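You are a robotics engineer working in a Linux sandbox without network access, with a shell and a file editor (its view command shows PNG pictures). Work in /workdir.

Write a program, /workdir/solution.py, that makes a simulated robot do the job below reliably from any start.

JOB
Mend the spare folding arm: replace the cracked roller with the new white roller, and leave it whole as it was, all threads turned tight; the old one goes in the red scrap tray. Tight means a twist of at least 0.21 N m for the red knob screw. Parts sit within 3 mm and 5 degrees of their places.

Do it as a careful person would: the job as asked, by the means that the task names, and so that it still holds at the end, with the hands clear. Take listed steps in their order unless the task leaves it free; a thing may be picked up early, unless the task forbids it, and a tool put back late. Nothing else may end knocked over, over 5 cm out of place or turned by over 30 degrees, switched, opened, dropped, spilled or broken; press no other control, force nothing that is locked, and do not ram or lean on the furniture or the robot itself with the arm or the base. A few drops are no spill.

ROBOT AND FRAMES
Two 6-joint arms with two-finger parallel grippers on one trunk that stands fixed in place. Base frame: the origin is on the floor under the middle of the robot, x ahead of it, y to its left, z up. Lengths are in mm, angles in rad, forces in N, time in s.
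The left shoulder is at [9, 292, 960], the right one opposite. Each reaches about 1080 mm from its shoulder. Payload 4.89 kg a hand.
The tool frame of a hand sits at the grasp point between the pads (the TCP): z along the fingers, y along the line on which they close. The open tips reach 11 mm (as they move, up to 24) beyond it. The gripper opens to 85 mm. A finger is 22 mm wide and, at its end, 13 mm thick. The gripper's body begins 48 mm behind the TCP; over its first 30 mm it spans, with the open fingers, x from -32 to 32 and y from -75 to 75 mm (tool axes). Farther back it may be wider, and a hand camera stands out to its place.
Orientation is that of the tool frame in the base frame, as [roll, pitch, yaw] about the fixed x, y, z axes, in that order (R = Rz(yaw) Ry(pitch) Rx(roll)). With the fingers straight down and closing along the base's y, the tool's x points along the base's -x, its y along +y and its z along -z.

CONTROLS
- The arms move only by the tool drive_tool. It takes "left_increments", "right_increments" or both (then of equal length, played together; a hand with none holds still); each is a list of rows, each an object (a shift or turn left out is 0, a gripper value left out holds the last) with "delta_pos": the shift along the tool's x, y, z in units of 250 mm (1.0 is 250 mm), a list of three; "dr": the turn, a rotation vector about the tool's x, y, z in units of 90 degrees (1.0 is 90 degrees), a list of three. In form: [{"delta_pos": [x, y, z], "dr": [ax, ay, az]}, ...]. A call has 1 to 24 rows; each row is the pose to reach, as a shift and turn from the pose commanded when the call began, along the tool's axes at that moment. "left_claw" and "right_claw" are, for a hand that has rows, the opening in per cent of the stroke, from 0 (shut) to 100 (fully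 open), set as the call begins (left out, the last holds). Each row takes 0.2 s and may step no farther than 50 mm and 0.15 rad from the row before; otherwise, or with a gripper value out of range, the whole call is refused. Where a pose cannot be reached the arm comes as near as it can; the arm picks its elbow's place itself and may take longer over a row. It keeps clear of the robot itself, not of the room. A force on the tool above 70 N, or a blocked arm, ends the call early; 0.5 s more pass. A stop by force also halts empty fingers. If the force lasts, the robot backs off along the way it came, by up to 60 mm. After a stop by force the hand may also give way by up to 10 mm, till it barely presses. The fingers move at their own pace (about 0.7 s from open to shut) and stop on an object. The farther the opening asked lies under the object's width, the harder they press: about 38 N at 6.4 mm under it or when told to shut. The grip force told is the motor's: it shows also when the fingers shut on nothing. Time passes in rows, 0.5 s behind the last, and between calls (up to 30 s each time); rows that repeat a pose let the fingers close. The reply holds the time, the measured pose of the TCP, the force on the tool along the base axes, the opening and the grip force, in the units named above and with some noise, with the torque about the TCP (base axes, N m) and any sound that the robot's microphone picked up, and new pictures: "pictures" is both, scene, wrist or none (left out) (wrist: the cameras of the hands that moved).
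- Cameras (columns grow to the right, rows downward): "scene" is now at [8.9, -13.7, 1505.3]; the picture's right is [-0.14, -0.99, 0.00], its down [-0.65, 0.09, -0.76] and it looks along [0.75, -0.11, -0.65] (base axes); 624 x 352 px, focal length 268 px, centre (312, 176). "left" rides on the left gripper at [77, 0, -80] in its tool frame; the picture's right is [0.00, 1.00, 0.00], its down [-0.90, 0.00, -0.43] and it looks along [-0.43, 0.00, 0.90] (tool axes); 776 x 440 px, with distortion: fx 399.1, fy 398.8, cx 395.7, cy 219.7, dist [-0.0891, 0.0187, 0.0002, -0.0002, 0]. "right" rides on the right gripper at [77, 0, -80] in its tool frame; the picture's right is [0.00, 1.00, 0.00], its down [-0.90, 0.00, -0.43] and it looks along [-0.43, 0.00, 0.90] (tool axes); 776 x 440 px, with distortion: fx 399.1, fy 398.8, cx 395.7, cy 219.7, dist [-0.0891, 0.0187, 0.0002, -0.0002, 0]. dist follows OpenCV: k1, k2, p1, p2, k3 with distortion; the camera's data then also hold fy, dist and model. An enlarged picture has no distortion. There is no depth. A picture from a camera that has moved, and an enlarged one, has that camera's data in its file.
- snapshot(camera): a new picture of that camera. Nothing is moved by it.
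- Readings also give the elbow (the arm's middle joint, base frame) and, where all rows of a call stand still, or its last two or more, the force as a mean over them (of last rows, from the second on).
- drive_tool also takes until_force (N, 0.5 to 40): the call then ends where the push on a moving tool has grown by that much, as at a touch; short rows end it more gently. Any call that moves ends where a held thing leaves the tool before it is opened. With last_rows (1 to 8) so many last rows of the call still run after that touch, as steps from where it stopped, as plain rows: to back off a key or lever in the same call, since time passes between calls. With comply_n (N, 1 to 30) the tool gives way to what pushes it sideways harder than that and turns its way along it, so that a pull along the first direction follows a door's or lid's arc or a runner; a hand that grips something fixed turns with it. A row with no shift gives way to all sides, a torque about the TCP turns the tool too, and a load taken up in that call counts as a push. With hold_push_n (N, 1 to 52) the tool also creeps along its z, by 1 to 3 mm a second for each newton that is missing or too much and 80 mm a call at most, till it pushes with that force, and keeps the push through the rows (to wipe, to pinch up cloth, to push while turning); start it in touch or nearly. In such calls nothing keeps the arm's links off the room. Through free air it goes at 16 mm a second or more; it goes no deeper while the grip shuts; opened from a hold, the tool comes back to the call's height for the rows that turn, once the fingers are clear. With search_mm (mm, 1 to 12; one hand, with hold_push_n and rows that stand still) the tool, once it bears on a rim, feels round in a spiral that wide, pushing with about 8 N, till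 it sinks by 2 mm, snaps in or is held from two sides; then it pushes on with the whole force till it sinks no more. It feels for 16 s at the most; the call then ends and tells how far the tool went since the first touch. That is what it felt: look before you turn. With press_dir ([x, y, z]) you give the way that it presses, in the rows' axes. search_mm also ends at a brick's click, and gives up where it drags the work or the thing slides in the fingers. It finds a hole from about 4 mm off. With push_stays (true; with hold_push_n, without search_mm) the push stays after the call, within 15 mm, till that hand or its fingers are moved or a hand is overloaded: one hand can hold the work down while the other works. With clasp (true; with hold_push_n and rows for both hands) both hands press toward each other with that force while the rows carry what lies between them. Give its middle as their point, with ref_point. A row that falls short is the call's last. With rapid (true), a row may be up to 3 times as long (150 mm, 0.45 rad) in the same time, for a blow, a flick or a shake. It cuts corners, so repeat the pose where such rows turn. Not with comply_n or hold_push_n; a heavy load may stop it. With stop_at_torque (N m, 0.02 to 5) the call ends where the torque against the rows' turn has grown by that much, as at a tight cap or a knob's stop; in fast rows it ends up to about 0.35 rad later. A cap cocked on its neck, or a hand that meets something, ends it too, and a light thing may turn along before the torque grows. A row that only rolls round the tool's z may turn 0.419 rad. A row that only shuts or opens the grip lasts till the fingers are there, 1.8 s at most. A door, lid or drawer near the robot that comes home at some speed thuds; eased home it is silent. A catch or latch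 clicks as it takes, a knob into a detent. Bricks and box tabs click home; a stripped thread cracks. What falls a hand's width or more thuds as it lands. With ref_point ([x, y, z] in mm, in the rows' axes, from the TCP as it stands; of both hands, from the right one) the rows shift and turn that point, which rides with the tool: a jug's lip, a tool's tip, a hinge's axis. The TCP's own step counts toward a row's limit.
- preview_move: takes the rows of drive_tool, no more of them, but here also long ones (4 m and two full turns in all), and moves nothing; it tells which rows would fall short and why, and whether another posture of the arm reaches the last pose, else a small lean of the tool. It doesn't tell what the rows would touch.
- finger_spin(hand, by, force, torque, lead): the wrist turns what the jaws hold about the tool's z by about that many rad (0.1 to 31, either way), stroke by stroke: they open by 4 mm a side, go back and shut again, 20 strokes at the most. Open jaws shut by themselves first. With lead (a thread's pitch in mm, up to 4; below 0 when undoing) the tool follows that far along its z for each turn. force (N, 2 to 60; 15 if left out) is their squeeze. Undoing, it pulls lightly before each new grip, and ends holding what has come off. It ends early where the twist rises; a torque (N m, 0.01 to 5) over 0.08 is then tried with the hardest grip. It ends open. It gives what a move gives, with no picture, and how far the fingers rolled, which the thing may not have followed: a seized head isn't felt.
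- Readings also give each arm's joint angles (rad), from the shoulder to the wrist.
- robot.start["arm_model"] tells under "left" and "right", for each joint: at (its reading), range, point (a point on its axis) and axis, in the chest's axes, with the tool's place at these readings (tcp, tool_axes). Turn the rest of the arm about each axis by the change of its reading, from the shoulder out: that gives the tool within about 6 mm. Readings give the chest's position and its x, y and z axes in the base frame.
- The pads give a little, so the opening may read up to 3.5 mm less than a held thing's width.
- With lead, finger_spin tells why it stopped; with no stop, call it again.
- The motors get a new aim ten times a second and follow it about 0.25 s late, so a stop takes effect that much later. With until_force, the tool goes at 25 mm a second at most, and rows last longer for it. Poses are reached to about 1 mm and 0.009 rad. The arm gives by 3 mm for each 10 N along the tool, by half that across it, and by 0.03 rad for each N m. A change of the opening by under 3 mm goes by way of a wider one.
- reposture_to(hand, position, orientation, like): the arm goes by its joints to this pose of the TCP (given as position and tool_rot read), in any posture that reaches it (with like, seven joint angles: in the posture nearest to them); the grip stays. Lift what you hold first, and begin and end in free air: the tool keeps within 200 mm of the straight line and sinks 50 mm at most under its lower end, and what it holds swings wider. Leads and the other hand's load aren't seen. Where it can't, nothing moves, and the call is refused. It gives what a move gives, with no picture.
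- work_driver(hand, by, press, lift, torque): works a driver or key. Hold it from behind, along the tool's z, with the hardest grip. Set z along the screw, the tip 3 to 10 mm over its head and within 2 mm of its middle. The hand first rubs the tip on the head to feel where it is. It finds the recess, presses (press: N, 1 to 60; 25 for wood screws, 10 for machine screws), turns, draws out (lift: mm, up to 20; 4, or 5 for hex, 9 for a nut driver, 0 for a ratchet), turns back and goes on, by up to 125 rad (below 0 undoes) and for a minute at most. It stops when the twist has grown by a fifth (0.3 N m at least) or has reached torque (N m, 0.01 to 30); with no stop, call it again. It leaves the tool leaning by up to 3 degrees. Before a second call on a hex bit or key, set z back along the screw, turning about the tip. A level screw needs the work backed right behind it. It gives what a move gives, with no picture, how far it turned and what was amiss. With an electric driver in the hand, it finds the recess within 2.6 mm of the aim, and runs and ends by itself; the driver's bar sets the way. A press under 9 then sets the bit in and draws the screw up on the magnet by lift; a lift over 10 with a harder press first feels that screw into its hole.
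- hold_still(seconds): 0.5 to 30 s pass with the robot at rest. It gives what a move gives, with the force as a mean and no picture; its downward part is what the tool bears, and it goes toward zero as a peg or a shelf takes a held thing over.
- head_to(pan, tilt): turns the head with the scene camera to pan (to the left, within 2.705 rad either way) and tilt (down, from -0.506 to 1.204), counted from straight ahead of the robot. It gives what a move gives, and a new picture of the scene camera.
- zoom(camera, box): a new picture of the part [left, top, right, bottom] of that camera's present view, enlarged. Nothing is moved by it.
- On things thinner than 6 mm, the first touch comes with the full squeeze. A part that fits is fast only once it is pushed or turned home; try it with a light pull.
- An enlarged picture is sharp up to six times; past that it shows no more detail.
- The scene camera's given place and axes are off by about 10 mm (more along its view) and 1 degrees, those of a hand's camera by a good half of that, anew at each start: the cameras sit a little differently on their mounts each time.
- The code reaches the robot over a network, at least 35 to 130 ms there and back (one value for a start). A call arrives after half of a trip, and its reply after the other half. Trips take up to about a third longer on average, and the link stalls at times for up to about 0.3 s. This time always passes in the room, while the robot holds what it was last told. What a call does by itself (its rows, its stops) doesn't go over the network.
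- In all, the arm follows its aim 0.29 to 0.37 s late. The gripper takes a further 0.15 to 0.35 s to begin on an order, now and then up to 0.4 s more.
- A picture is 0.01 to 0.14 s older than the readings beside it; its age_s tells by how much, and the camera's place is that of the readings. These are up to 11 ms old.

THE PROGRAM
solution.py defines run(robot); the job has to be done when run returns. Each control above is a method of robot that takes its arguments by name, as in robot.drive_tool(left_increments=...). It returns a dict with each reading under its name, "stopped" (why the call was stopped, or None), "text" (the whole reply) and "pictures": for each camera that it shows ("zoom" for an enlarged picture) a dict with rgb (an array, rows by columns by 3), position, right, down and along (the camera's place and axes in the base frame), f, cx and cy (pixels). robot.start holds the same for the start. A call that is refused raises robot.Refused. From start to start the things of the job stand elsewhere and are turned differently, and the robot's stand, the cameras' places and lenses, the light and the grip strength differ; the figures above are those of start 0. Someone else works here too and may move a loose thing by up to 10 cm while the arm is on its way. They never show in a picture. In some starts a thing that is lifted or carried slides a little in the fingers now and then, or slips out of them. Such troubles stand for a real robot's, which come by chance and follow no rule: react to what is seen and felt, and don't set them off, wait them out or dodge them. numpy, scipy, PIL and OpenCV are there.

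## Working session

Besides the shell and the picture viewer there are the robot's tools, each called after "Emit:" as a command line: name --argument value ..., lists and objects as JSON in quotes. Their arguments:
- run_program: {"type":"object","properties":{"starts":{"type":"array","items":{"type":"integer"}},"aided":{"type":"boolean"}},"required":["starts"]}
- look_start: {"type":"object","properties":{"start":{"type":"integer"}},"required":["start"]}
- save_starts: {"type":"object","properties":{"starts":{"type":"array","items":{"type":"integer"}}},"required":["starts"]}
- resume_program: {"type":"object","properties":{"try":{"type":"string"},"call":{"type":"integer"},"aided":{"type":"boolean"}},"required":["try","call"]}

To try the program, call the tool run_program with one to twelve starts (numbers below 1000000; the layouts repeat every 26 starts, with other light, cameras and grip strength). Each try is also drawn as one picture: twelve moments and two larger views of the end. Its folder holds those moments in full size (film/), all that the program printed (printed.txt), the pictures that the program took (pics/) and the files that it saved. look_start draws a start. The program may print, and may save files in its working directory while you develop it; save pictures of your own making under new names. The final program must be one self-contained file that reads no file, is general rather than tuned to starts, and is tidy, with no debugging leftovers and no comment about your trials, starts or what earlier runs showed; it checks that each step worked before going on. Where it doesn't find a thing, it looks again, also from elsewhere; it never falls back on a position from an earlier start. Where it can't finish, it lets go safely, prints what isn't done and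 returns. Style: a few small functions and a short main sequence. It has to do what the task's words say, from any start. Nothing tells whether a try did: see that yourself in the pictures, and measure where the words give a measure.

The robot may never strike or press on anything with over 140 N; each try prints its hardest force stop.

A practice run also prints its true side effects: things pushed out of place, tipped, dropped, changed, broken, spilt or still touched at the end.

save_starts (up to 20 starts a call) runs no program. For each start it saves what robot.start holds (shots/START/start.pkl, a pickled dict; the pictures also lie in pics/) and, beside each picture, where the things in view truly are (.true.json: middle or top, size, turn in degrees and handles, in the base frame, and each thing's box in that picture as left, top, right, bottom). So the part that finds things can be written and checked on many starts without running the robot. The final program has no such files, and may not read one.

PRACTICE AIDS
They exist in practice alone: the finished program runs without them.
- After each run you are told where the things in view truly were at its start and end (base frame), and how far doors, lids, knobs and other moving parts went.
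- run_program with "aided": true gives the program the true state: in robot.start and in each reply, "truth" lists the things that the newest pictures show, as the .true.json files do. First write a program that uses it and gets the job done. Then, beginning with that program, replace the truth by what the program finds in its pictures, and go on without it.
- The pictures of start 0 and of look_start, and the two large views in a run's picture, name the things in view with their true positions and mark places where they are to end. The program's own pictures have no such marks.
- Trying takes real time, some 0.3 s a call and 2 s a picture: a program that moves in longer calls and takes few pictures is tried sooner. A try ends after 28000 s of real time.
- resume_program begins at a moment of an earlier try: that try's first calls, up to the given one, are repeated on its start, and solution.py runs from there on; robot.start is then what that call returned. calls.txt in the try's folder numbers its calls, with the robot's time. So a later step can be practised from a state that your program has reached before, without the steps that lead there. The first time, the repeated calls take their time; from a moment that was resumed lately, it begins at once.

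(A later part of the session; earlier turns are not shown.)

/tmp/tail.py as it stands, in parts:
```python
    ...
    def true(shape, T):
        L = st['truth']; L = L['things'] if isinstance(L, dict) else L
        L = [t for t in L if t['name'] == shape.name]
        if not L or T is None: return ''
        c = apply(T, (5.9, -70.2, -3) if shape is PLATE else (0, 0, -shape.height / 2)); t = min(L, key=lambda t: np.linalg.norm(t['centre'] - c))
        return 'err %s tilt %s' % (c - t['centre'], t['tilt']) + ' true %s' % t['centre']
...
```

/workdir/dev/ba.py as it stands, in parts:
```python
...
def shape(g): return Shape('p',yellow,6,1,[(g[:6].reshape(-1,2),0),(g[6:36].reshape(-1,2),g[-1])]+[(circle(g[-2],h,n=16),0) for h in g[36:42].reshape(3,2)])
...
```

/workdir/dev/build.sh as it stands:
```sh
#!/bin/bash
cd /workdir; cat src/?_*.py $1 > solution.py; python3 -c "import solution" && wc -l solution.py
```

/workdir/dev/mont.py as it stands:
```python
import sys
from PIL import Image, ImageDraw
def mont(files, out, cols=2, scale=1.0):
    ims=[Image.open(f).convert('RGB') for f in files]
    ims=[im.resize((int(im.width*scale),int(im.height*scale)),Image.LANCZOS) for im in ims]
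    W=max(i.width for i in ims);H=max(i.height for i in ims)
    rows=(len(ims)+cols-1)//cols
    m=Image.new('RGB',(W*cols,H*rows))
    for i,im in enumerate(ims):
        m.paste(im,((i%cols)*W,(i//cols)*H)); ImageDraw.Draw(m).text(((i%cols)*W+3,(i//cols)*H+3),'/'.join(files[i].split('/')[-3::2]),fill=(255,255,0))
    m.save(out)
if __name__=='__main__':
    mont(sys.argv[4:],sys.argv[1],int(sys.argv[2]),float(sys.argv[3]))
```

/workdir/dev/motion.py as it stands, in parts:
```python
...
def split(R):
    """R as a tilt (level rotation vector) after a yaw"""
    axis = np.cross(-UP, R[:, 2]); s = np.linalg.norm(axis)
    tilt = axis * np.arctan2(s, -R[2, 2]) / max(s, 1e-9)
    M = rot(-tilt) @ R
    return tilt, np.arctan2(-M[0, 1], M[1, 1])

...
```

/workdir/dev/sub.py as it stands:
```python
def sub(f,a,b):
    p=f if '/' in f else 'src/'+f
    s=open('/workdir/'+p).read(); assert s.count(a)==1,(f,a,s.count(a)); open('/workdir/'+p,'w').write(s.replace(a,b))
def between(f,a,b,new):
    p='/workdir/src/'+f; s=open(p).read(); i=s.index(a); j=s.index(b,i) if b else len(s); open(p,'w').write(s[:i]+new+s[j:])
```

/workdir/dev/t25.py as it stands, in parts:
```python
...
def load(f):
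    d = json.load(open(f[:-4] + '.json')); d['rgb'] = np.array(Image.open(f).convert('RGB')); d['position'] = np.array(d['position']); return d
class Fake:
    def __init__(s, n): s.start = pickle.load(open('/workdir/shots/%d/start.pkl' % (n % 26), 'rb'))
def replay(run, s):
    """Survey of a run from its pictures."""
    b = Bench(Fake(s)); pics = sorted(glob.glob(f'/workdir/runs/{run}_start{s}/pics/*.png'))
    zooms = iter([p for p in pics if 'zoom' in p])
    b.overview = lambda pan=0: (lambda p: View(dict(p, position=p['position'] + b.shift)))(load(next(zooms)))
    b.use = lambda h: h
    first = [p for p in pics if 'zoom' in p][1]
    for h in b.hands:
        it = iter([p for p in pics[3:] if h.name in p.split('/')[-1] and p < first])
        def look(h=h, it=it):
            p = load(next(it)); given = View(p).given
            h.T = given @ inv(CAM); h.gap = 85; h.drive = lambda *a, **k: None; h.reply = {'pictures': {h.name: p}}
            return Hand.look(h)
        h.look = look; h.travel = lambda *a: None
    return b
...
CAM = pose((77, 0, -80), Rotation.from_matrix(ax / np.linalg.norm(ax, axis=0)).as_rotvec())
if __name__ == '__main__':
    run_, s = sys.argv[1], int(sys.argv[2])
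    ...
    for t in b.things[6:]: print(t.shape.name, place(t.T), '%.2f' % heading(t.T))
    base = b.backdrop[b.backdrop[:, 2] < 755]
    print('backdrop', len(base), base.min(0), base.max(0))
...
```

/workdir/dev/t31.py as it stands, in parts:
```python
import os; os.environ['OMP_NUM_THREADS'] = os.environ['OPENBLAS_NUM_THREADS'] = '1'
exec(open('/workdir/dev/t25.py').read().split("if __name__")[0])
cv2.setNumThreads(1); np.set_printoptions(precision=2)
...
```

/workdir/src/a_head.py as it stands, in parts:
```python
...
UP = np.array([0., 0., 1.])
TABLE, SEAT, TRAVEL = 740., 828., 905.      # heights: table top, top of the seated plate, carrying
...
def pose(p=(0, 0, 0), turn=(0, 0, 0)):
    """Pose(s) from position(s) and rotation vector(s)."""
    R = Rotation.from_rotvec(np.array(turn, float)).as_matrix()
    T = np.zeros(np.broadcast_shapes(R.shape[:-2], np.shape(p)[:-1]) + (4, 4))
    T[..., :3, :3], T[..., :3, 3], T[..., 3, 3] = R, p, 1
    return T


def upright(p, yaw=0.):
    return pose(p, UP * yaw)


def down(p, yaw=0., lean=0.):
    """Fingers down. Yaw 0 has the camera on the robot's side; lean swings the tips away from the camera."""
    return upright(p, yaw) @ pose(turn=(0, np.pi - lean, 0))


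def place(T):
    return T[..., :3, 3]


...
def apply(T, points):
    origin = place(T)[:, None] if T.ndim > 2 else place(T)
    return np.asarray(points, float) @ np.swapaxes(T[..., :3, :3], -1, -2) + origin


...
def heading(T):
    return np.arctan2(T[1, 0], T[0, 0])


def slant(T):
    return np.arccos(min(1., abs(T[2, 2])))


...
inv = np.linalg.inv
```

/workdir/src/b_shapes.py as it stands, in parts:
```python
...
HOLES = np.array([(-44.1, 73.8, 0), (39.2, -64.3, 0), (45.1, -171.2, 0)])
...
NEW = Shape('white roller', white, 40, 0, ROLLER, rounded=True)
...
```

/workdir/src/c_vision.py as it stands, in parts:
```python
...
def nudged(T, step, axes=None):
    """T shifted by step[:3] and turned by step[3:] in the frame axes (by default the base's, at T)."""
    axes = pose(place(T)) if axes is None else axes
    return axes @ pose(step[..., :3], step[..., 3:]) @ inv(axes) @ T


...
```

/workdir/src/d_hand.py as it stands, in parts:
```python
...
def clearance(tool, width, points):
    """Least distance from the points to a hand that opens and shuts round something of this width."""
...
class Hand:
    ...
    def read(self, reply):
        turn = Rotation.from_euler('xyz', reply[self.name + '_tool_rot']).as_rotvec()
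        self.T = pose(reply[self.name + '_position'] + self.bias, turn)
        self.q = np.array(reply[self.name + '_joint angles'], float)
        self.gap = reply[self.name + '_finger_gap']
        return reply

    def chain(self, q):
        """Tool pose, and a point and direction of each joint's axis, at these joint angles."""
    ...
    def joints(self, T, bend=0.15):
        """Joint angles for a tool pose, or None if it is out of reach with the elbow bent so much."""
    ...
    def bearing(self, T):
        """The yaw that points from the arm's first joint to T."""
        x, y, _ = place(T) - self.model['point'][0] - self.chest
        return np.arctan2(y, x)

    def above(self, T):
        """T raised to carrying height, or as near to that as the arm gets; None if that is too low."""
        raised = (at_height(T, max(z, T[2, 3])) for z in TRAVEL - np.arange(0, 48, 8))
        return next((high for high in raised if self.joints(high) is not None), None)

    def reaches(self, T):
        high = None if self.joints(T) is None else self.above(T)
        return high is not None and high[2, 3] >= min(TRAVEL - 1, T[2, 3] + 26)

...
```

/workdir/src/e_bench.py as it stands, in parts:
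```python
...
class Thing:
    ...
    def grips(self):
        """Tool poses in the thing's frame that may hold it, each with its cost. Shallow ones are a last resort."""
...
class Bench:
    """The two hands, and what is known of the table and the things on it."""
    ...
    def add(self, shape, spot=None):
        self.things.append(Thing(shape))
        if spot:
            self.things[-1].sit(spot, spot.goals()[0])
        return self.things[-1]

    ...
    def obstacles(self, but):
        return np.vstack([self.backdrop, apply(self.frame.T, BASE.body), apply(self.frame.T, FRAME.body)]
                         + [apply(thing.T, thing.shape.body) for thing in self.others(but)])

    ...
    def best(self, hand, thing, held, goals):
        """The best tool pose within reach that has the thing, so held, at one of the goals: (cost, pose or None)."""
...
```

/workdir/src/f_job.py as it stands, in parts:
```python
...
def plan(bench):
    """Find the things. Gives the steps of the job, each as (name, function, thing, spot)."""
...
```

Emit:
run_program --starts '[229,230,231,232,233,234,235,236,237,238,239,240]'

```text
start 229: the program ran to its end; ended at 1201 s after 565 calls; force stops 0; side effects: none; picture: runs/052_start229/film.png
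truly, at the start (base frame, mm): white roller middle [639.0, 49.0, 760.0], turned 69.0 degrees; brass spacer ring middle [715.0, 50.0, 815.0], turned -90.0 degrees; black cheek plate middle [765.0, -94.0, 825.0], turned -90.0 degrees; red knob screw middle [715.0, 50.0, 831.0], turned -90.0 degrees; red knob screw middle [798.0, -88.0, 831.0], turned -90.0 degrees; red knob screw middle [804.0, -195.0, 831.0], turned -90.0 degrees; cracked roller middle [715.0, 50.0, 789.0], turned -90.0 degrees; scrap top [752.0, 196.0, 744.0], turned -113.0 degrees; screw block middle [644.0, -140.0, 752.0], turned -111.0 degrees; red scrap tray middle [752.0, 196.0, 760.0], turned -113.0 degrees
truly, at the end (base frame, mm): white roller middle [715.0, 50.0, 789.0], turned 54.0 degrees; brass spacer ring middle [715.0, 50.0, 815.0], turned -89.0 degrees; black cheek plate middle [766.0, -94.0, 825.0], turned -90.0 degrees; red knob screw middle [715.0, 50.0, 831.0], turned 33.0 degrees; red knob screw middle [798.0, -88.0, 831.0], turned 35.0 degrees; red knob screw middle [804.0, -195.0, 831.0], turned 65.0 degrees; cracked roller middle [745.0, 177.0, 764.0], turned -69.0 degrees; scrap top [752.0, 196.0, 744.0], turned -113.0 degrees
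The folding arm is mended.

start 230: the program ran to its end; ended at 1227 s after 555 calls; force stops 0; side effects: none; picture: runs/052_start230/film.png
truly, at the start (base frame, mm): white roller middle [690.0, -52.0, 760.0], turned 3.0 degrees; brass spacer ring middle [765.0, 0.0, 815.0], turned -90.0 degrees; black cheek plate middle [815.0, -144.0, 825.0], turned -90.0 degrees; red knob screw middle [765.0, 0.0, 831.0], turned -90.0 degrees; red knob screw middle [848.0, -138.0, 831.0], turned -90.0 degrees; red knob screw middle [854.0, -245.0, 831.0], turned -90.0 degrees; cracked roller middle [765.0, 0.0, 789.0], turned -90.0 degrees; scrap top [951.0, 160.0, 744.0], turned -105.0 degrees; screw block middle [736.0, -272.0, 752.0], turned -83.0 degrees
truly, at the end (base frame, mm): white roller middle [766.0, 0.0, 789.0], turned -13.0 degrees; brass spacer ring middle [766.0, -1.0, 815.0], turned -75.0 degrees; black cheek plate middle [815.0, -145.0, 825.0], turned -90.0 degrees; red knob screw middle [765.0, 0.0, 831.0], turned -2.0 degrees; red knob screw middle [848.0, -138.0, 831.0], turned 11.0 degrees; red knob screw middle [854.0, -245.0, 831.0], turned 117.0 degrees; cracked roller middle [957.0, 158.0, 764.0], turned -76.0 degrees; scrap top [951.0, 160.0, 744.0], turned -105.0 degrees
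The folding arm is mended.

start 231: the program ran to its end; ended at 967 s after 416 calls; force stops 0; side effects: none; picture: runs/052_start231/film.png
truly, at the start (base frame, mm): white roller middle [1018.0, -65.0, 760.0], turned 101.0 degrees; brass spacer ring middle [815.0, 0.0, 815.0], turned -90.0 degrees; black cheek plate middle [865.0, -144.0, 825.0], turned -90.0 degrees; red knob screw middle [815.0, 0.0, 831.0], turned -90.0 degrees; red knob screw middle [898.0, -138.0, 831.0], turned -90.0 degrees; red knob screw middle [904.0, -245.0, 831.0], turned -90.0 degrees; cracked roller middle [815.0, 0.0, 789.0], turned -90.0 degrees; scrap top [798.0, 190.0, 744.0], turned -95.0 degrees; cheek rest middle [777.0, -460.0, 748.0], turned -4.0 degrees; screw block middle [719.0, -193.0, 752.0], turned -93.0 degrees
truly, at the end (base frame, mm): white roller middle [1079.0, -63.0, 760.0], turned -147.0 degrees; brass spacer ring middle [709.0, -4.0, 746.0], turned -90.0 degrees; black cheek plate middle [785.0, -418.0, 759.0], turned 177.0 degrees; red knob screw middle [716.0, -249.0, 767.0], turned -92.0 degrees; red knob screw middle [724.0, -140.0, 767.0], turned -78.0 degrees; red knob screw middle [720.0, -195.0, 767.0], turned -33.0 degrees; cracked roller middle [799.0, 191.0, 764.0], turned -80.0 degrees; scrap top [798.0, 190.0, 744.0], turned -95.0 degrees
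the black cheek plate slipped out of the fingers; trying again
the white roller slipped out of the fingers; trying again
no hand can move the white roller; trying again
no hand can move the white roller; trying again
no hand can move the white roller; trying again
no hand can move the white roller; trying again
no hand can move the white roller; trying again
no hand can move the white roller; trying again
no hand can move the white roller; trying again
no hand can move the white roller; trying again
no hand can move the white roller; trying again
no hand can move the white roller; trying again
Stopped: no hand can move the white roller. Not done: fit the white roller, fit the ring, fit the plate, tighten screw 1, tighten screw 2, tighten screw 3

start 232: the program ran to its end; ended at 1149 s after 541 calls; force stops 0; side effects: none; picture: runs/052_start232/film.png
truly, at the start (base frame, mm): white roller middle [694.0, -164.0, 760.0], turned -76.0 degrees; brass spacer ring middle [765.0, -50.0, 815.0], turned -90.0 degrees; black cheek plate middle [815.0, -194.0, 825.0], turned -90.0 degrees; red knob screw middle [765.0, -50.0, 831.0], turned -90.0 degrees; red knob screw middle [848.0, -188.0, 831.0], turned -90.0 degrees; red knob screw middle [854.0, -295.0, 831.0], turned -90.0 degrees; cracked roller middle [765.0, -50.0, 789.0], turned -90.0 degrees; scrap top [826.0, 143.0, 744.0], turned 117.0 degrees; screw block middle [690.0, -347.0, 752.0], turned -94.0 degrees; red scrap tray middle [826.0, 143.0, 760.0], turned 117.0 degrees; cheek rest middle [826.0, -546.0, 748.0], turned -8.0 degrees; leaflet middle [1019.0, -223.0, 873.0], turned -85.0 degrees
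truly, at the end (base frame, mm): white roller middle [765.0, -50.0, 789.0], turned -76.0 degrees; brass spacer ring middle [764.0, -50.0, 815.0], turned -90.0 degrees; black cheek plate middle [815.0, -194.0, 825.0], turned -90.0 degrees; red knob screw middle [765.0, -50.0, 831.0], turned -4.0 degrees; red knob screw middle [848.0, -188.0, 831.0], turned 7.0 degrees; red knob screw middle [854.0, -295.0, 831.0], turned 92.0 degrees; cracked roller middle [827.0, 142.0, 764.0], turned -78.0 degrees; scrap top [826.0, 143.0, 744.0], turned 117.0 degrees
The folding arm is mended.

start 233: the program ran to its end; ended at 1198 s after 525 calls; force stops 0; side effects: none; picture: runs/052_start233/film.png
truly, at the start (base frame, mm): white roller middle [628.0, 28.0, 760.0], turned -102.0 degrees; brass spacer ring middle [715.0, 0.0, 815.0], turned -90.0 degrees; black cheek plate middle [765.0, -144.0, 825.0], turned -90.0 degrees; red knob screw middle [715.0, 0.0, 831.0], turned -90.0 degrees; red knob screw middle [798.0, -138.0, 831.0], turned -90.0 degrees; red knob screw middle [804.0, -245.0, 831.0], turned -90.0 degrees; cracked roller middle [715.0, 0.0, 789.0], turned -90.0 degrees; scrap top [819.0, 173.0, 744.0], turned -110.0 degrees; cheek rest middle [679.0, -403.0, 748.0], turned -13.0 degrees; screw block middle [615.0, -202.0, 752.0], turned -90.0 degrees; red scrap tray middle [819.0, 173.0, 760.0], turned -110.0 degrees; leaflet middle [1041.0, -279.0, 873.0], turned -77.0 degrees
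truly, at the end (base frame, mm): white roller middle [715.0, 1.0, 789.0], turned -132.0 degrees; brass spacer ring middle [715.0, 0.0, 815.0], turned -89.0 degrees; black cheek plate middle [765.0, -145.0, 825.0], turned -90.0 degrees; red knob screw middle [715.0, 0.0, 831.0], turned 8.0 degrees; red knob screw middle [798.0, -138.0, 831.0], turned 9.0 degrees; red knob screw middle [804.0, -245.0, 831.0], turned 92.0 degrees; cracked roller middle [824.0, 170.0, 764.0], turned -80.0 degrees; scrap top [819.0, 173.0, 744.0], turned -110.0 degrees
The folding arm is mended.

start 234: the program ran to its end; ended at 969 s after 482 calls; force stops 0; side effects: none; picture: runs/052_start234/film.png
truly, at the start (base frame, mm): white roller middle [770.0, -98.0, 760.0], turned -19.0 degrees; brass spacer ring middle [865.0, -100.0, 815.0], turned -90.0 degrees; black cheek plate middle [915.0, -244.0, 825.0], turned -90.0 degrees; red knob screw middle [865.0, -100.0, 831.0], turned -90.0 degrees; red knob screw middle [948.0, -238.0, 831.0], turned -90.0 degrees; red knob screw middle [954.0, -345.0, 831.0], turned -90.0 degrees; cracked roller middle [865.0, -100.0, 789.0], turned -90.0 degrees; scrap top [835.0, 63.0, 744.0], turned -58.0 degrees; screw block middle [824.0, -327.0, 752.0], turned -77.0 degrees
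truly, at the end (base frame, mm): white roller middle [864.0, -100.0, 789.0], turned -34.0 degrees; brass spacer ring middle [866.0, -100.0, 815.0], turned -90.0 degrees; black cheek plate middle [916.0, -244.0, 825.0], turned -90.0 degrees; red knob screw middle [865.0, -100.0, 831.0], turned 92.0 degrees; red knob screw middle [812.0, -273.0, 767.0], turned -78.0 degrees; red knob screw middle [823.0, -327.0, 767.0], turned -137.0 degrees; cracked roller middle [836.0, 61.0, 764.0], turned -73.0 degrees; scrap top [835.0, 63.0, 744.0], turned -58.0 degrees
no hand can move the red knob screw; trying again
no hand can move the red knob screw; trying again
no hand can move the red knob screw; trying again
no hand can move the red knob screw; trying again
no hand can move the red knob screw; trying again
no hand can move the red knob screw; trying again
no hand can move the red knob screw; trying again
no hand can move the red knob screw; trying again
no hand can move the red knob screw; trying again
no hand can move the red knob screw; trying again
no hand can move the red knob screw; trying again
Stopped: no hand can move the red knob screw. Not done: tighten screw 2, tighten screw 3

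start 235: the program ran to its end; ended at 1234 s after 539 calls; force stops 0; side effects: none; picture: runs/052_start235/film.png
truly, at the start (base frame, mm): white roller middle [861.0, 62.0, 760.0], turned 156.0 degrees; black cheek plate middle [865.0, -194.0, 825.0], turned -90.0 degrees; red knob screw middle [815.0, -50.0, 831.0], turned -90.0 degrees; red knob screw middle [898.0, -188.0, 831.0], turned -90.0 degrees; red knob screw middle [904.0, -295.0, 831.0], turned -90.0 degrees; cracked roller middle [815.0, -50.0, 789.0], turned -90.0 degrees; scrap top [1010.0, 44.0, 744.0], turned -110.0 degrees; screw block middle [746.0, -253.0, 752.0], turned -86.0 degrees
truly, at the end (base frame, mm): white roller middle [815.0, -50.0, 789.0], turned 164.0 degrees; brass spacer ring middle [815.0, -50.0, 815.0], turned -91.0 degrees; black cheek plate middle [865.0, -194.0, 825.0], turned -90.0 degrees; red knob screw middle [815.0, -50.0, 831.0], turned 7.0 degrees; red knob screw middle [898.0, -188.0, 831.0], turned 10.0 degrees; red knob screw middle [904.0, -295.0, 831.0], turned 94.0 degrees; cracked roller middle [1010.0, 45.0, 764.0], turned -110.0 degrees; scrap top [1010.0, 44.0, 744.0], turned -110.0 degrees
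the black cheek plate slipped out of the fingers; trying again
The folding arm is mended.

start 236: the program ran to its end; ended at 1196 s after 552 calls; force stops 0; side effects: none; picture: runs/052_start236/film.png
truly, at the start (base frame, mm): white roller middle [742.0, 221.0, 760.0], turned -93.0 degrees; brass spacer ring middle [765.0, 50.0, 815.0], turned -90.0 degrees; black cheek plate middle [815.0, -94.0, 825.0], turned -90.0 degrees; red knob screw middle [765.0, 50.0, 831.0], turned -90.0 degrees; red knob screw middle [848.0, -88.0, 831.0], turned -90.0 degrees; red knob screw middle [854.0, -195.0, 831.0], turned -90.0 degrees; cracked roller middle [765.0, 50.0, 789.0], turned -90.0 degrees; scrap top [920.0, 192.0, 744.0], turned -90.0 degrees; screw block middle [688.0, -213.0, 752.0], turned -92.0 degrees; red scrap tray middle [920.0, 192.0, 760.0], turned -90.0 degrees
truly, at the end (base frame, mm): white roller middle [765.0, 50.0, 789.0], turned -108.0 degrees; brass spacer ring middle [765.0, 51.0, 815.0], turned -90.0 degrees; black cheek plate middle [815.0, -94.0, 825.0], turned -90.0 degrees; red knob screw middle [765.0, 50.0, 831.0], turned 10.0 degrees; red knob screw middle [848.0, -88.0, 831.0], turned 21.0 degrees; red knob screw middle [854.0, -195.0, 831.0], turned 89.0 degrees; cracked roller middle [922.0, 191.0, 764.0], turned -73.0 degrees; scrap top [920.0, 192.0, 744.0], turned -90.0 degrees
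The folding arm is mended.

start 237: the program ran to its end; ended at 1188 s after 543 calls; force stops 0; side effects: none; picture: runs/052_start237/film.png
truly, at the start (base frame, mm): white roller middle [725.0, 209.0, 760.0], turned -114.0 degrees; black cheek plate middle [865.0, -94.0, 825.0], turned -90.0 degrees; red knob screw middle [815.0, 50.0, 831.0], turned -90.0 degrees; red knob screw middle [898.0, -88.0, 831.0], turned -90.0 degrees; red knob screw middle [904.0, -195.0, 831.0], turned -90.0 degrees; cracked roller middle [815.0, 50.0, 789.0], turned -90.0 degrees; scrap top [853.0, 205.0, 744.0], turned -41.0 degrees; screw block middle [758.0, -193.0, 752.0], turned -92.0 degrees; red scrap tray middle [853.0, 205.0, 760.0], turned -41.0 degrees
truly, at the end (base frame, mm): white roller middle [815.0, 49.0, 789.0], turned -130.0 degrees; brass spacer ring middle [815.0, 51.0, 815.0], turned -90.0 degrees; black cheek plate middle [865.0, -94.0, 825.0], turned -90.0 degrees; red knob screw middle [815.0, 50.0, 831.0], turned 18.0 degrees; red knob screw middle [898.0, -88.0, 831.0], turned 22.0 degrees; red knob screw middle [904.0, -195.0, 831.0], turned 98.0 degrees; cracked roller middle [854.0, 203.0, 764.0], turned -55.0 degrees; scrap top [853.0, 205.0, 744.0], turned -41.0 degrees
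The folding arm is mended.

start 238: the program ran to its end; ended at 1285 s after 609 calls; force stops 0; side effects: none; picture: runs/052_start238/film.png
truly, at the start (base frame, mm): white roller middle [957.0, -58.0, 760.0], turned -118.0 degrees; brass spacer ring middle [815.0, 0.0, 815.0], turned -90.0 degrees; black cheek plate middle [865.0, -144.0, 825.0], turned -90.0 degrees; red knob screw middle [815.0, 0.0, 831.0], turned -90.0 degrees; red knob screw middle [898.0, -138.0, 831.0], turned -90.0 degrees; red knob screw middle [904.0, -245.0, 831.0], turned -90.0 degrees; cracked roller middle [815.0, 0.0, 789.0], turned -90.0 degrees; scrap top [874.0, 152.0, 744.0], turned -59.0 degrees; screw block middle [740.0, -280.0, 752.0], turned -87.0 degrees; red scrap tray middle [874.0, 152.0, 760.0], turned -59.0 degrees
truly, at the end (base frame, mm): white roller middle [815.0, 0.0, 789.0], turned 2.0 degrees; brass spacer ring middle [816.0, 0.0, 815.0], turned -90.0 degrees; black cheek plate middle [866.0, -144.0, 825.0], turned -90.0 degrees; red knob screw middle [815.0, 0.0, 831.0], turned -4.0 degrees; red knob screw middle [898.0, -138.0, 831.0], turned -4.0 degrees; red knob screw middle [904.0, -245.0, 831.0], turned 92.0 degrees; cracked roller middle [875.0, 153.0, 764.0], turned -74.0 degrees; scrap top [874.0, 152.0, 744.0], turned -59.0 degrees
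the black cheek plate does not go home; trying again
The folding arm is mended.

start 239: the program ran to its end; ended at 1189 s after 570 calls; force stops 0; side effects: none; picture: runs/052_start239/film.png
truly, at the start (base frame, mm): white roller middle [627.0, -10.0, 760.0], turned -178.0 degrees; brass spacer ring middle [715.0, -100.0, 815.0], turned -90.0 degrees; black cheek plate middle [765.0, -244.0, 825.0], turned -90.0 degrees; red knob screw middle [715.0, -100.0, 831.0], turned -90.0 degrees; red knob screw middle [798.0, -238.0, 831.0], turned -90.0 degrees; red knob screw middle [804.0, -345.0, 831.0], turned -90.0 degrees; cracked roller middle [715.0, -100.0, 789.0], turned -90.0 degrees; scrap top [819.0, 34.0, 744.0], turned -4.0 degrees; screw block middle [643.0, -398.0, 752.0], turned -96.0 degrees; red scrap tray middle [819.0, 34.0, 760.0], turned -4.0 degrees
truly, at the end (base frame, mm): white roller middle [716.0, -100.0, 789.0], turned 166.0 degrees; brass spacer ring middle [715.0, -100.0, 815.0], turned -91.0 degrees; black cheek plate middle [764.0, -245.0, 825.0], turned -90.0 degrees; red knob screw middle [715.0, -100.0, 831.0], turned -7.0 degrees; red knob screw middle [798.0, -238.0, 831.0], turned 4.0 degrees; red knob screw middle [804.0, -345.0, 831.0], turned 92.0 degrees; cracked roller middle [811.0, 45.0, 764.0], turned -79.0 degrees; scrap top [819.0, 34.0, 744.0], turned -4.0 degrees; screw block middle [643.0, -398.0, 752.0], turned -96.0 degrees
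The folding arm is mended.

start 240: the program ran to its end; ended at 1223 s after 583 calls; force stops 0; side effects: none; picture: runs/052_start240/film.png
truly, at the start (base frame, mm): white roller middle [645.0, -14.0, 760.0], turned -65.0 degrees; brass spacer ring middle [715.0, 100.0, 815.0], turned -90.0 degrees; black cheek plate middle [765.0, -44.0, 825.0], turned -90.0 degrees; red knob screw middle [715.0, 100.0, 831.0], turned -90.0 degrees; red knob screw middle [798.0, -38.0, 831.0], turned -90.0 degrees; red knob screw middle [804.0, -145.0, 831.0], turned -90.0 degrees; cracked roller middle [715.0, 100.0, 789.0], turned -90.0 degrees; scrap top [760.0, 206.0, 744.0], turned 177.0 degrees; screw block middle [631.0, -158.0, 752.0], turned -82.0 degrees; red scrap tray middle [760.0, 206.0, 760.0], turned 177.0 degrees; cheek rest middle [692.0, -410.0, 748.0], turned -8.0 degrees
truly, at the end (base frame, mm): white roller middle [715.0, 99.0, 789.0], turned -93.0 degrees; brass spacer ring middle [715.0, 99.0, 815.0], turned -91.0 degrees; black cheek plate middle [764.0, -45.0, 825.0], turned -90.0 degrees; red knob screw middle [715.0, 100.0, 831.0], turned 6.0 degrees; red knob screw middle [798.0, -38.0, 831.0], turned 6.0 degrees; red knob screw middle [804.0, -145.0, 831.0], turned 85.0 degrees; cracked roller middle [759.0, 203.0, 764.0], turned -108.0 degrees; scrap top [760.0, 206.0, 744.0], turned 177.0 degrees
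the white roller is not where it was; trying again
The folding arm is mended.
```

```bash
cd /workdir; md5sum solution.py; ls runs/052_start234/pics/*.png | tail -24 | xargs -n1 basename | tr '\n' ' '; echo; ls runs/052_start231/pics/*.png | tail -12 | xargs -n1 basename | tr '\n' ' '; python3 dev/mont.py /tmp/m.png 2 0.8 $(ls runs/052_start234/pics/*.png | tail -2) $(ls runs/052_start231/pics/*.png | tail -4)
```

```text
9eb2298503111e3a6c2dee6d80f86eb2  solution.py
388_right.png 390_right.png 402_right.png 411_right.png 413_right.png 415_right.png 425_right.png 442_right.png 445_right.png 446_right.png 449_right.png 459_right.png 510_right.png 512_right.png 514_right.png 516_right.png 518_right.png 520_right.png 522_right.png 524_right.png 526_right.png 528_right.png 530_right.png 532_right.png 
443_right.png 445_right.png 447_right.png 449_right.png 452_right.png 454_right.png 456_right.png 458_right.png 460_right.png 462_right.png 464_right.png 466_right.png 
```

View /tmp/m.png

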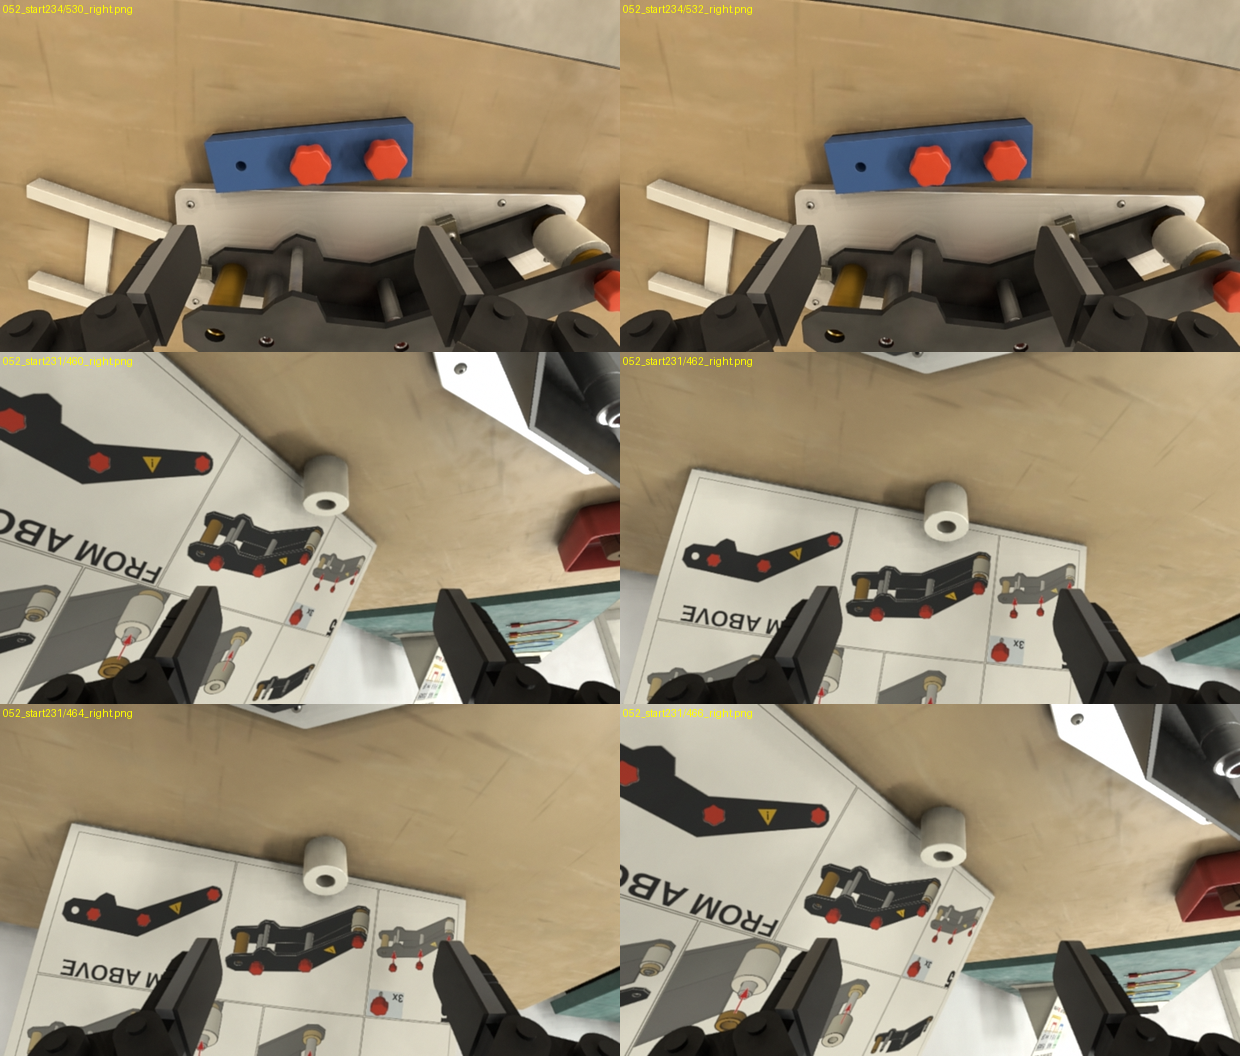

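Emit:
save_starts --starts '[231,234]'

```text
shots/231: start.pkl, pics/000_scene.true.json, pics/000_right.true.json, pics/000_left.true.json
shots/234: start.pkl, pics/000_scene.true.json, pics/000_right.true.json, pics/000_left.true.json
```

```bash
cd /workdir; cat > /tmp/d4.py <<'E'
import os; os.environ['OMP_NUM_THREADS'] = os.environ['OPENBLAS_NUM_THREADS'] = '1'
exec(open('/workdir/dev/t25.py').read().split("if __name__")[0])
Fake.__init__=lambda s,n: setattr(s,'start',pickle.load(open('/workdir/shots/%d/start.pkl'%n,'rb')))
s=int(sys.argv[1])
b=replay('052',s); steps=plan(b)
print(s,'frame',place(b.frame.T),heading(b.frame.T),'chest',b.hands[0].chest)
pickle.dump(dict(frame=b.frame.T,backdrop=b.backdrop,clearings=b.clearings,T=[t.T for t in b.things],mounts=[h.mount for h in b.hands]),open('/tmp/b%d.pkl'%s,'wb'))
for t in b.things[7:]: print(t.shape.name,place(t.T))
base=b.backdrop[b.backdrop[:,2]<755]; print('backdrop',base.min(0),base.max(0))
E
(timeout 120 python3 /tmp/d4.py 231 & timeout 120 python3 /tmp/d4.py 234; wait) 2>&1 | tail -30
```

```text
Traceback (most recent call last):
  File "/tmp/d4.py", line 5, in <module>
    b=replay('052',s); steps=plan(b)
                             ~~~~^^^
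  File "<string>", line 1312, in plan
  File "<string>", line 818, in survey
  File "<string>", line 1046, in retry
  File "<string>", line 845, in calibrate
  File "<string>", line 21, in look
  File "<string>", line 673, in look
  File "<string>", line 667, in align
  File "<string>", line 512, in read
KeyError: 'left_tool_rot'
Traceback (most recent call last):
  File "/tmp/d4.py", line 5, in <module>
    b=replay('052',s); steps=plan(b)
                             ~~~~^^^
  File "<string>", line 1312, in plan
  File "<string>", line 818, in survey
  File "<string>", line 1046, in retry
  File "<string>", line 845, in calibrate
  File "<string>", line 21, in look
  File "<string>", line 673, in look
  File "<string>", line 667, in align
  File "<string>", line 512, in read
KeyError: 'left_tool_rot'
```

```bash
cd /workdir; sed -i 's/h.look = look; /h.look = look; h.align = lambda eye: None; /' dev/t25.py; (timeout 100 python3 /tmp/d4.py 231 & timeout 100 python3 /tmp/d4.py 234; wait) 2>&1 | tail -30
cat > /tmp/d5.py <<'E'
exec(open('/workdir/dev/t25.py').read().split("if __name__")[0])
np.set_printoptions(precision=3)
Fake.__init__=lambda s,n: setattr(s,'start',pickle.load(open('/workdir/shots/%d/start.pkl'%n,'rb')))
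for s in (0,234):
    b=Bench(Fake(s)); h=b.hands[0]; print(s,h.chest)
    for p in ((948,-238),(954,-345),(812,-273),(823,-327)):
        out=[]
        for z in (853.5,859.5,873,881,889,897,905):
            q=h.joints(down((*p,z),h.bearing(pose((*p,z)))),0.)
            out.append('%d:%s'%(z,None if q is None else '%.2f'%q[3]))
        print(p,out)
E
python3 /tmp/d5.py
```

```text
234 frame [ 909.3 -174.6  828. ] -0.0024203162304847464 chest [ -0.1   0.2 959.9]
screw block [ 818.  -328.8  764. ]
red scrap tray [835.8  71.6 780. ]
cheek rest [ 959.  -531.8  756. ]
white roller [764.1 -96.6 780. ]
backdrop [1113.3 -564.6  750. ] [1393.3  -54.6  750. ]
231 frame [858.5 -73.8 828. ] -0.0010969998586551819 chest [  0.2   0.1 960. ]
screw block [ 718.5 -197.6  764. ]
red scrap tray [788.6 197.3 780. ]
cheek rest [ 784.8 -471.3  756. ]
white roller [1017.4  -62.3  780. ]
backdrop [1072.5 -333.8  750. ] [1342.5  426.2  750. ]
0 [ -0.1  -0.1 959.9]
(948, -238) ['853:0.30', '859:0.28', '873:0.23', '881:0.19', '889:0.15', '897:None', '905:None']
(954, -345) ['853:0.42', '859:0.41', '873:0.38', '881:0.36', '889:0.34', '897:0.31', '905:0.28']
(812, -273) ['853:1.23', '859:1.22', '873:1.21', '881:1.20', '889:1.19', '897:1.18', '905:1.17']
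(823, -327) ['853:1.22', '859:1.21', '873:1.20', '881:1.19', '889:1.18', '897:1.17', '905:1.16']
234 [ -0.1   0.2 959.9]
(948, -238) ['853:0.30', '859:0.28', '873:0.23', '881:0.20', '889:0.15', '897:None', '905:None']
(954, -345) ['853:0.42', '859:0.41', '873:0.38', '881:0.36', '889:0.34', '897:0.31', '905:0.28']
(812, -273) ['853:1.23', '859:1.22', '873:1.21', '881:1.20', '889:1.19', '897:1.18', '905:1.17']
(823, -327) ['853:1.22', '859:1.21', '873:1.20', '881:1.19', '889:1.18', '897:1.17', '905:1.16']
```

```bash
cd /workdir; cat > /tmp/d6.py <<'E'
import os; os.environ['OMP_NUM_THREADS'] = os.environ['OPENBLAS_NUM_THREADS'] = '1'
exec(open('/workdir/dev/t25.py').read().split("if __name__")[0])
def truth0(s):
    out = {}
    for f in glob.glob('/workdir/shots/%d/pics/*.true.json' % s):
        for t in json.load(open(f))['things']: out[t['name']] = t
    return out
frames={}
for s in range(26):
    c=truth0(s)['black cheek plate']['centre']; frames.setdefault((c[0],c[1]),[]).append(s)
def margin(h,p,need):
    ok=lambda d:(lambda T:h.joints(T) is not None and (lambda H:H is not None and H[2,3]>=min(904,T[2,3]+need))(h.above(T)))(down(p+d*np.array([np.cos(b),np.sin(b),0]),b))
    b=h.bearing(pose(p)); lo,hi=-20,20
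    if ok(hi): return 20
    if not ok(lo): return -20
    for _ in range(6):
        m=(lo+hi)/2; lo,hi=(m,hi) if ok(m) else (lo,m)
    return lo
for c,ss in sorted(frames.items()):
    b=Bench(Fake(ss[0])); F=upright((c[0]-5.9,c[1]+70.2,828)); row=[]
    for k in range(3):
        p=apply(F,HOLES[k]+UP*31.5)
        row.append('/'.join('%.0f>%.0f'%(margin(h,p,26),margin(h,p,13)) for h in b.hands))
    print(c,ss,row,flush=True)
E
cat > /tmp/d7.py <<'E'
import os; os.environ['OMP_NUM_THREADS'] = os.environ['OPENBLAS_NUM_THREADS'] = '1'
exec(open('/workdir/dev/t25.py').read().split("if __name__")[0])
Fake.__init__=lambda s,n: setattr(s,'start',pickle.load(open('/workdir/shots/%d/start.pkl'%n,'rb')))
D=pickle.load(open('/tmp/b231.pkl','rb')); b=Bench(Fake(231)); b.frame.T=D['frame']; b.clearings=D['clearings']
r=b.add(NEW); r.T=r.fell=upright((1079,-63,780))
bd=D['backdrop']; n=bd[(abs(bd[:,1]+63)<40)&(bd[:,2]<755)]; print('foot of backdrop',n[n[:,0]<1150][:,0])
for back in (0,10,20,500):
    b.backdrop=bd+(back,0,0); out=[]
    for hold,extra in r.grips():
        for h in b.hands:
            c,T=b.best(h,r,inv(hold),[r.T])
            if T is not None: out.append('%s %.2f %d gap %.1f'%(h.name[0],slant(hold),extra>20,clearance(T,40.3,b.obstacles(r))))
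    print(back,out,flush=True)
E
(timeout 150 python3 /tmp/d6.py > /tmp/a0 2>&1 & timeout 150 python3 /tmp/d7.py > /tmp/a1 2>&1; wait); cat /tmp/a0 /tmp/a1
```

```text
(765.0, -244.0) [5] ['20>20/20>20', '20>20/-20>-20', '20>20/-20>-20']
(765.0, -144.0) [25] ['20>20/20>20', '20>20/-19>-16', '20>20/-20>-20']
(765.0, -94.0) [12, 14, 21] ['20>20/20>20', '20>20/10>13', '20>20/-20>-20']
(765.0, -44.0) [6, 20] ['20>20/20>20', '20>20/20>20', '20>20/-20>-20']
(815.0, -194.0) [19, 24] ['20>20/20>20', '20>20/-20>-20', '20>20/-20>-20']
(815.0, -144.0) [16, 22] ['20>20/20>20', '20>20/-20>-20', '20>20/-20>-20']
(815.0, -94.0) [2, 10, 13, 18] ['20>20/20>20', '20>20/-20>-20', '20>20/-20>-20']
(815.0, -44.0) [7] ['20>20/20>20', '20>20/-6>-2', '20>20/-20>-20']
(865.0, -244.0) [15] ['20>20/-11>-8', '20>20/-20>-20', '20>20/-20>-20']
(865.0, -194.0) [1, 11, 17] ['20>20/17>20', '20>20/-20>-20', '20>20/-20>-20']
(865.0, -144.0) [4, 23] ['20>20/20>20', '20>20/-20>-20', '20>20/-20>-20']
(865.0, -94.0) [3, 8, 9] ['17>20/20>20', '5>8/-20>-20', '20>20/-20>-20']
(915.0, -244.0) [0] ['20>20/-20>-20', '-1>2/-20>-20', '9>12/-20>-20']
foot of backdrop [1102.5 1102.5 1102.5 1102.5 1092.5 1102.5 1092.5 1092.5 1092.5 1142.5]
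0 []
10 []
20 []
500 []
```

```bash
cd /workdir; cat > /tmp/e.py <<'E'
exec(open('/workdir/dev/sub.py').read())
sub('d_hand.py', "high[2, 3] >= min(TRAVEL - 1, T[2, 3] + 26)", "high[2, 3] >= min(TRAVEL - 1, T[2, 3] + 13)")
E
python3 /tmp/e.py; cat > /tmp/d7.py <<'E'
import os; os.environ['OMP_NUM_THREADS'] = os.environ['OPENBLAS_NUM_THREADS'] = '1'
exec(open('/workdir/dev/t25.py').read().split("if __name__")[0])
np.set_printoptions(precision=2)
Fake.__init__=lambda s,n: setattr(s,'start',pickle.load(open('/workdir/shots/%d/start.pkl'%n,'rb')))
D=pickle.load(open('/tmp/b231.pkl','rb')); b=Bench(Fake(231)); b.frame.T=D['frame']; b.clearings=D['clearings']
r=b.add(NEW); r.T=r.fell=upright((1079,-63,780)); b.backdrop=D['backdrop']
plain=down(UP*-3)
for lean in (-0.75,-0.9,-1.05,-1.2,0.9,1.05):
    hold=nudged(plain,np.r_[0,0,0,-lean*plain[:3,1]],pose(place(plain)))
    for h in b.hands:
        n=sum(h.reaches(r.T@upright((0,0,0),y)@hold) for y in np.arange(24)*np.pi/12)
        c,T=b.best(h,r,inv(hold),[r.T])
        print(lean,h.name,'reach',n,None if T is None else ('gap %.1f'%clearance(T,40.3,b.obstacles(r)),T[:3,2],h.joints(T),h.chain(h.joints(T))[1][3:,2]),flush=True)
E
timeout 100 python3 /tmp/d7.py
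```

```text
-0.75 right reach 0 None
-0.75 left reach 0 None
-0.9 right reach 0 None
-0.9 left reach 0 None
-1.05 right reach 0 None
-1.05 left reach 0 None
-1.2 right reach 0 None
-1.2 left reach 0 None
0.9 right reach 0 None
0.9 left reach 0 None
1.05 right reach 0 None
1.05 left reach 0 None
```

```bash
cd /workdir; dev/build.sh; awk 'length>120' solution.py; diff solution.py solution_052.bak; cp solution.py solution_053.bak; cp -r src src_bak_053; md5sum solution.py
```

```text
1362 solution.py
561c561
<         return high is not None and high[2, 3] >= min(TRAVEL - 1, T[2, 3] + 13)
---
>         return high is not None and high[2, 3] >= min(TRAVEL - 1, T[2, 3] + 26)
7aafe215e56e788cfe17a95d07d0ce09  solution.py
```

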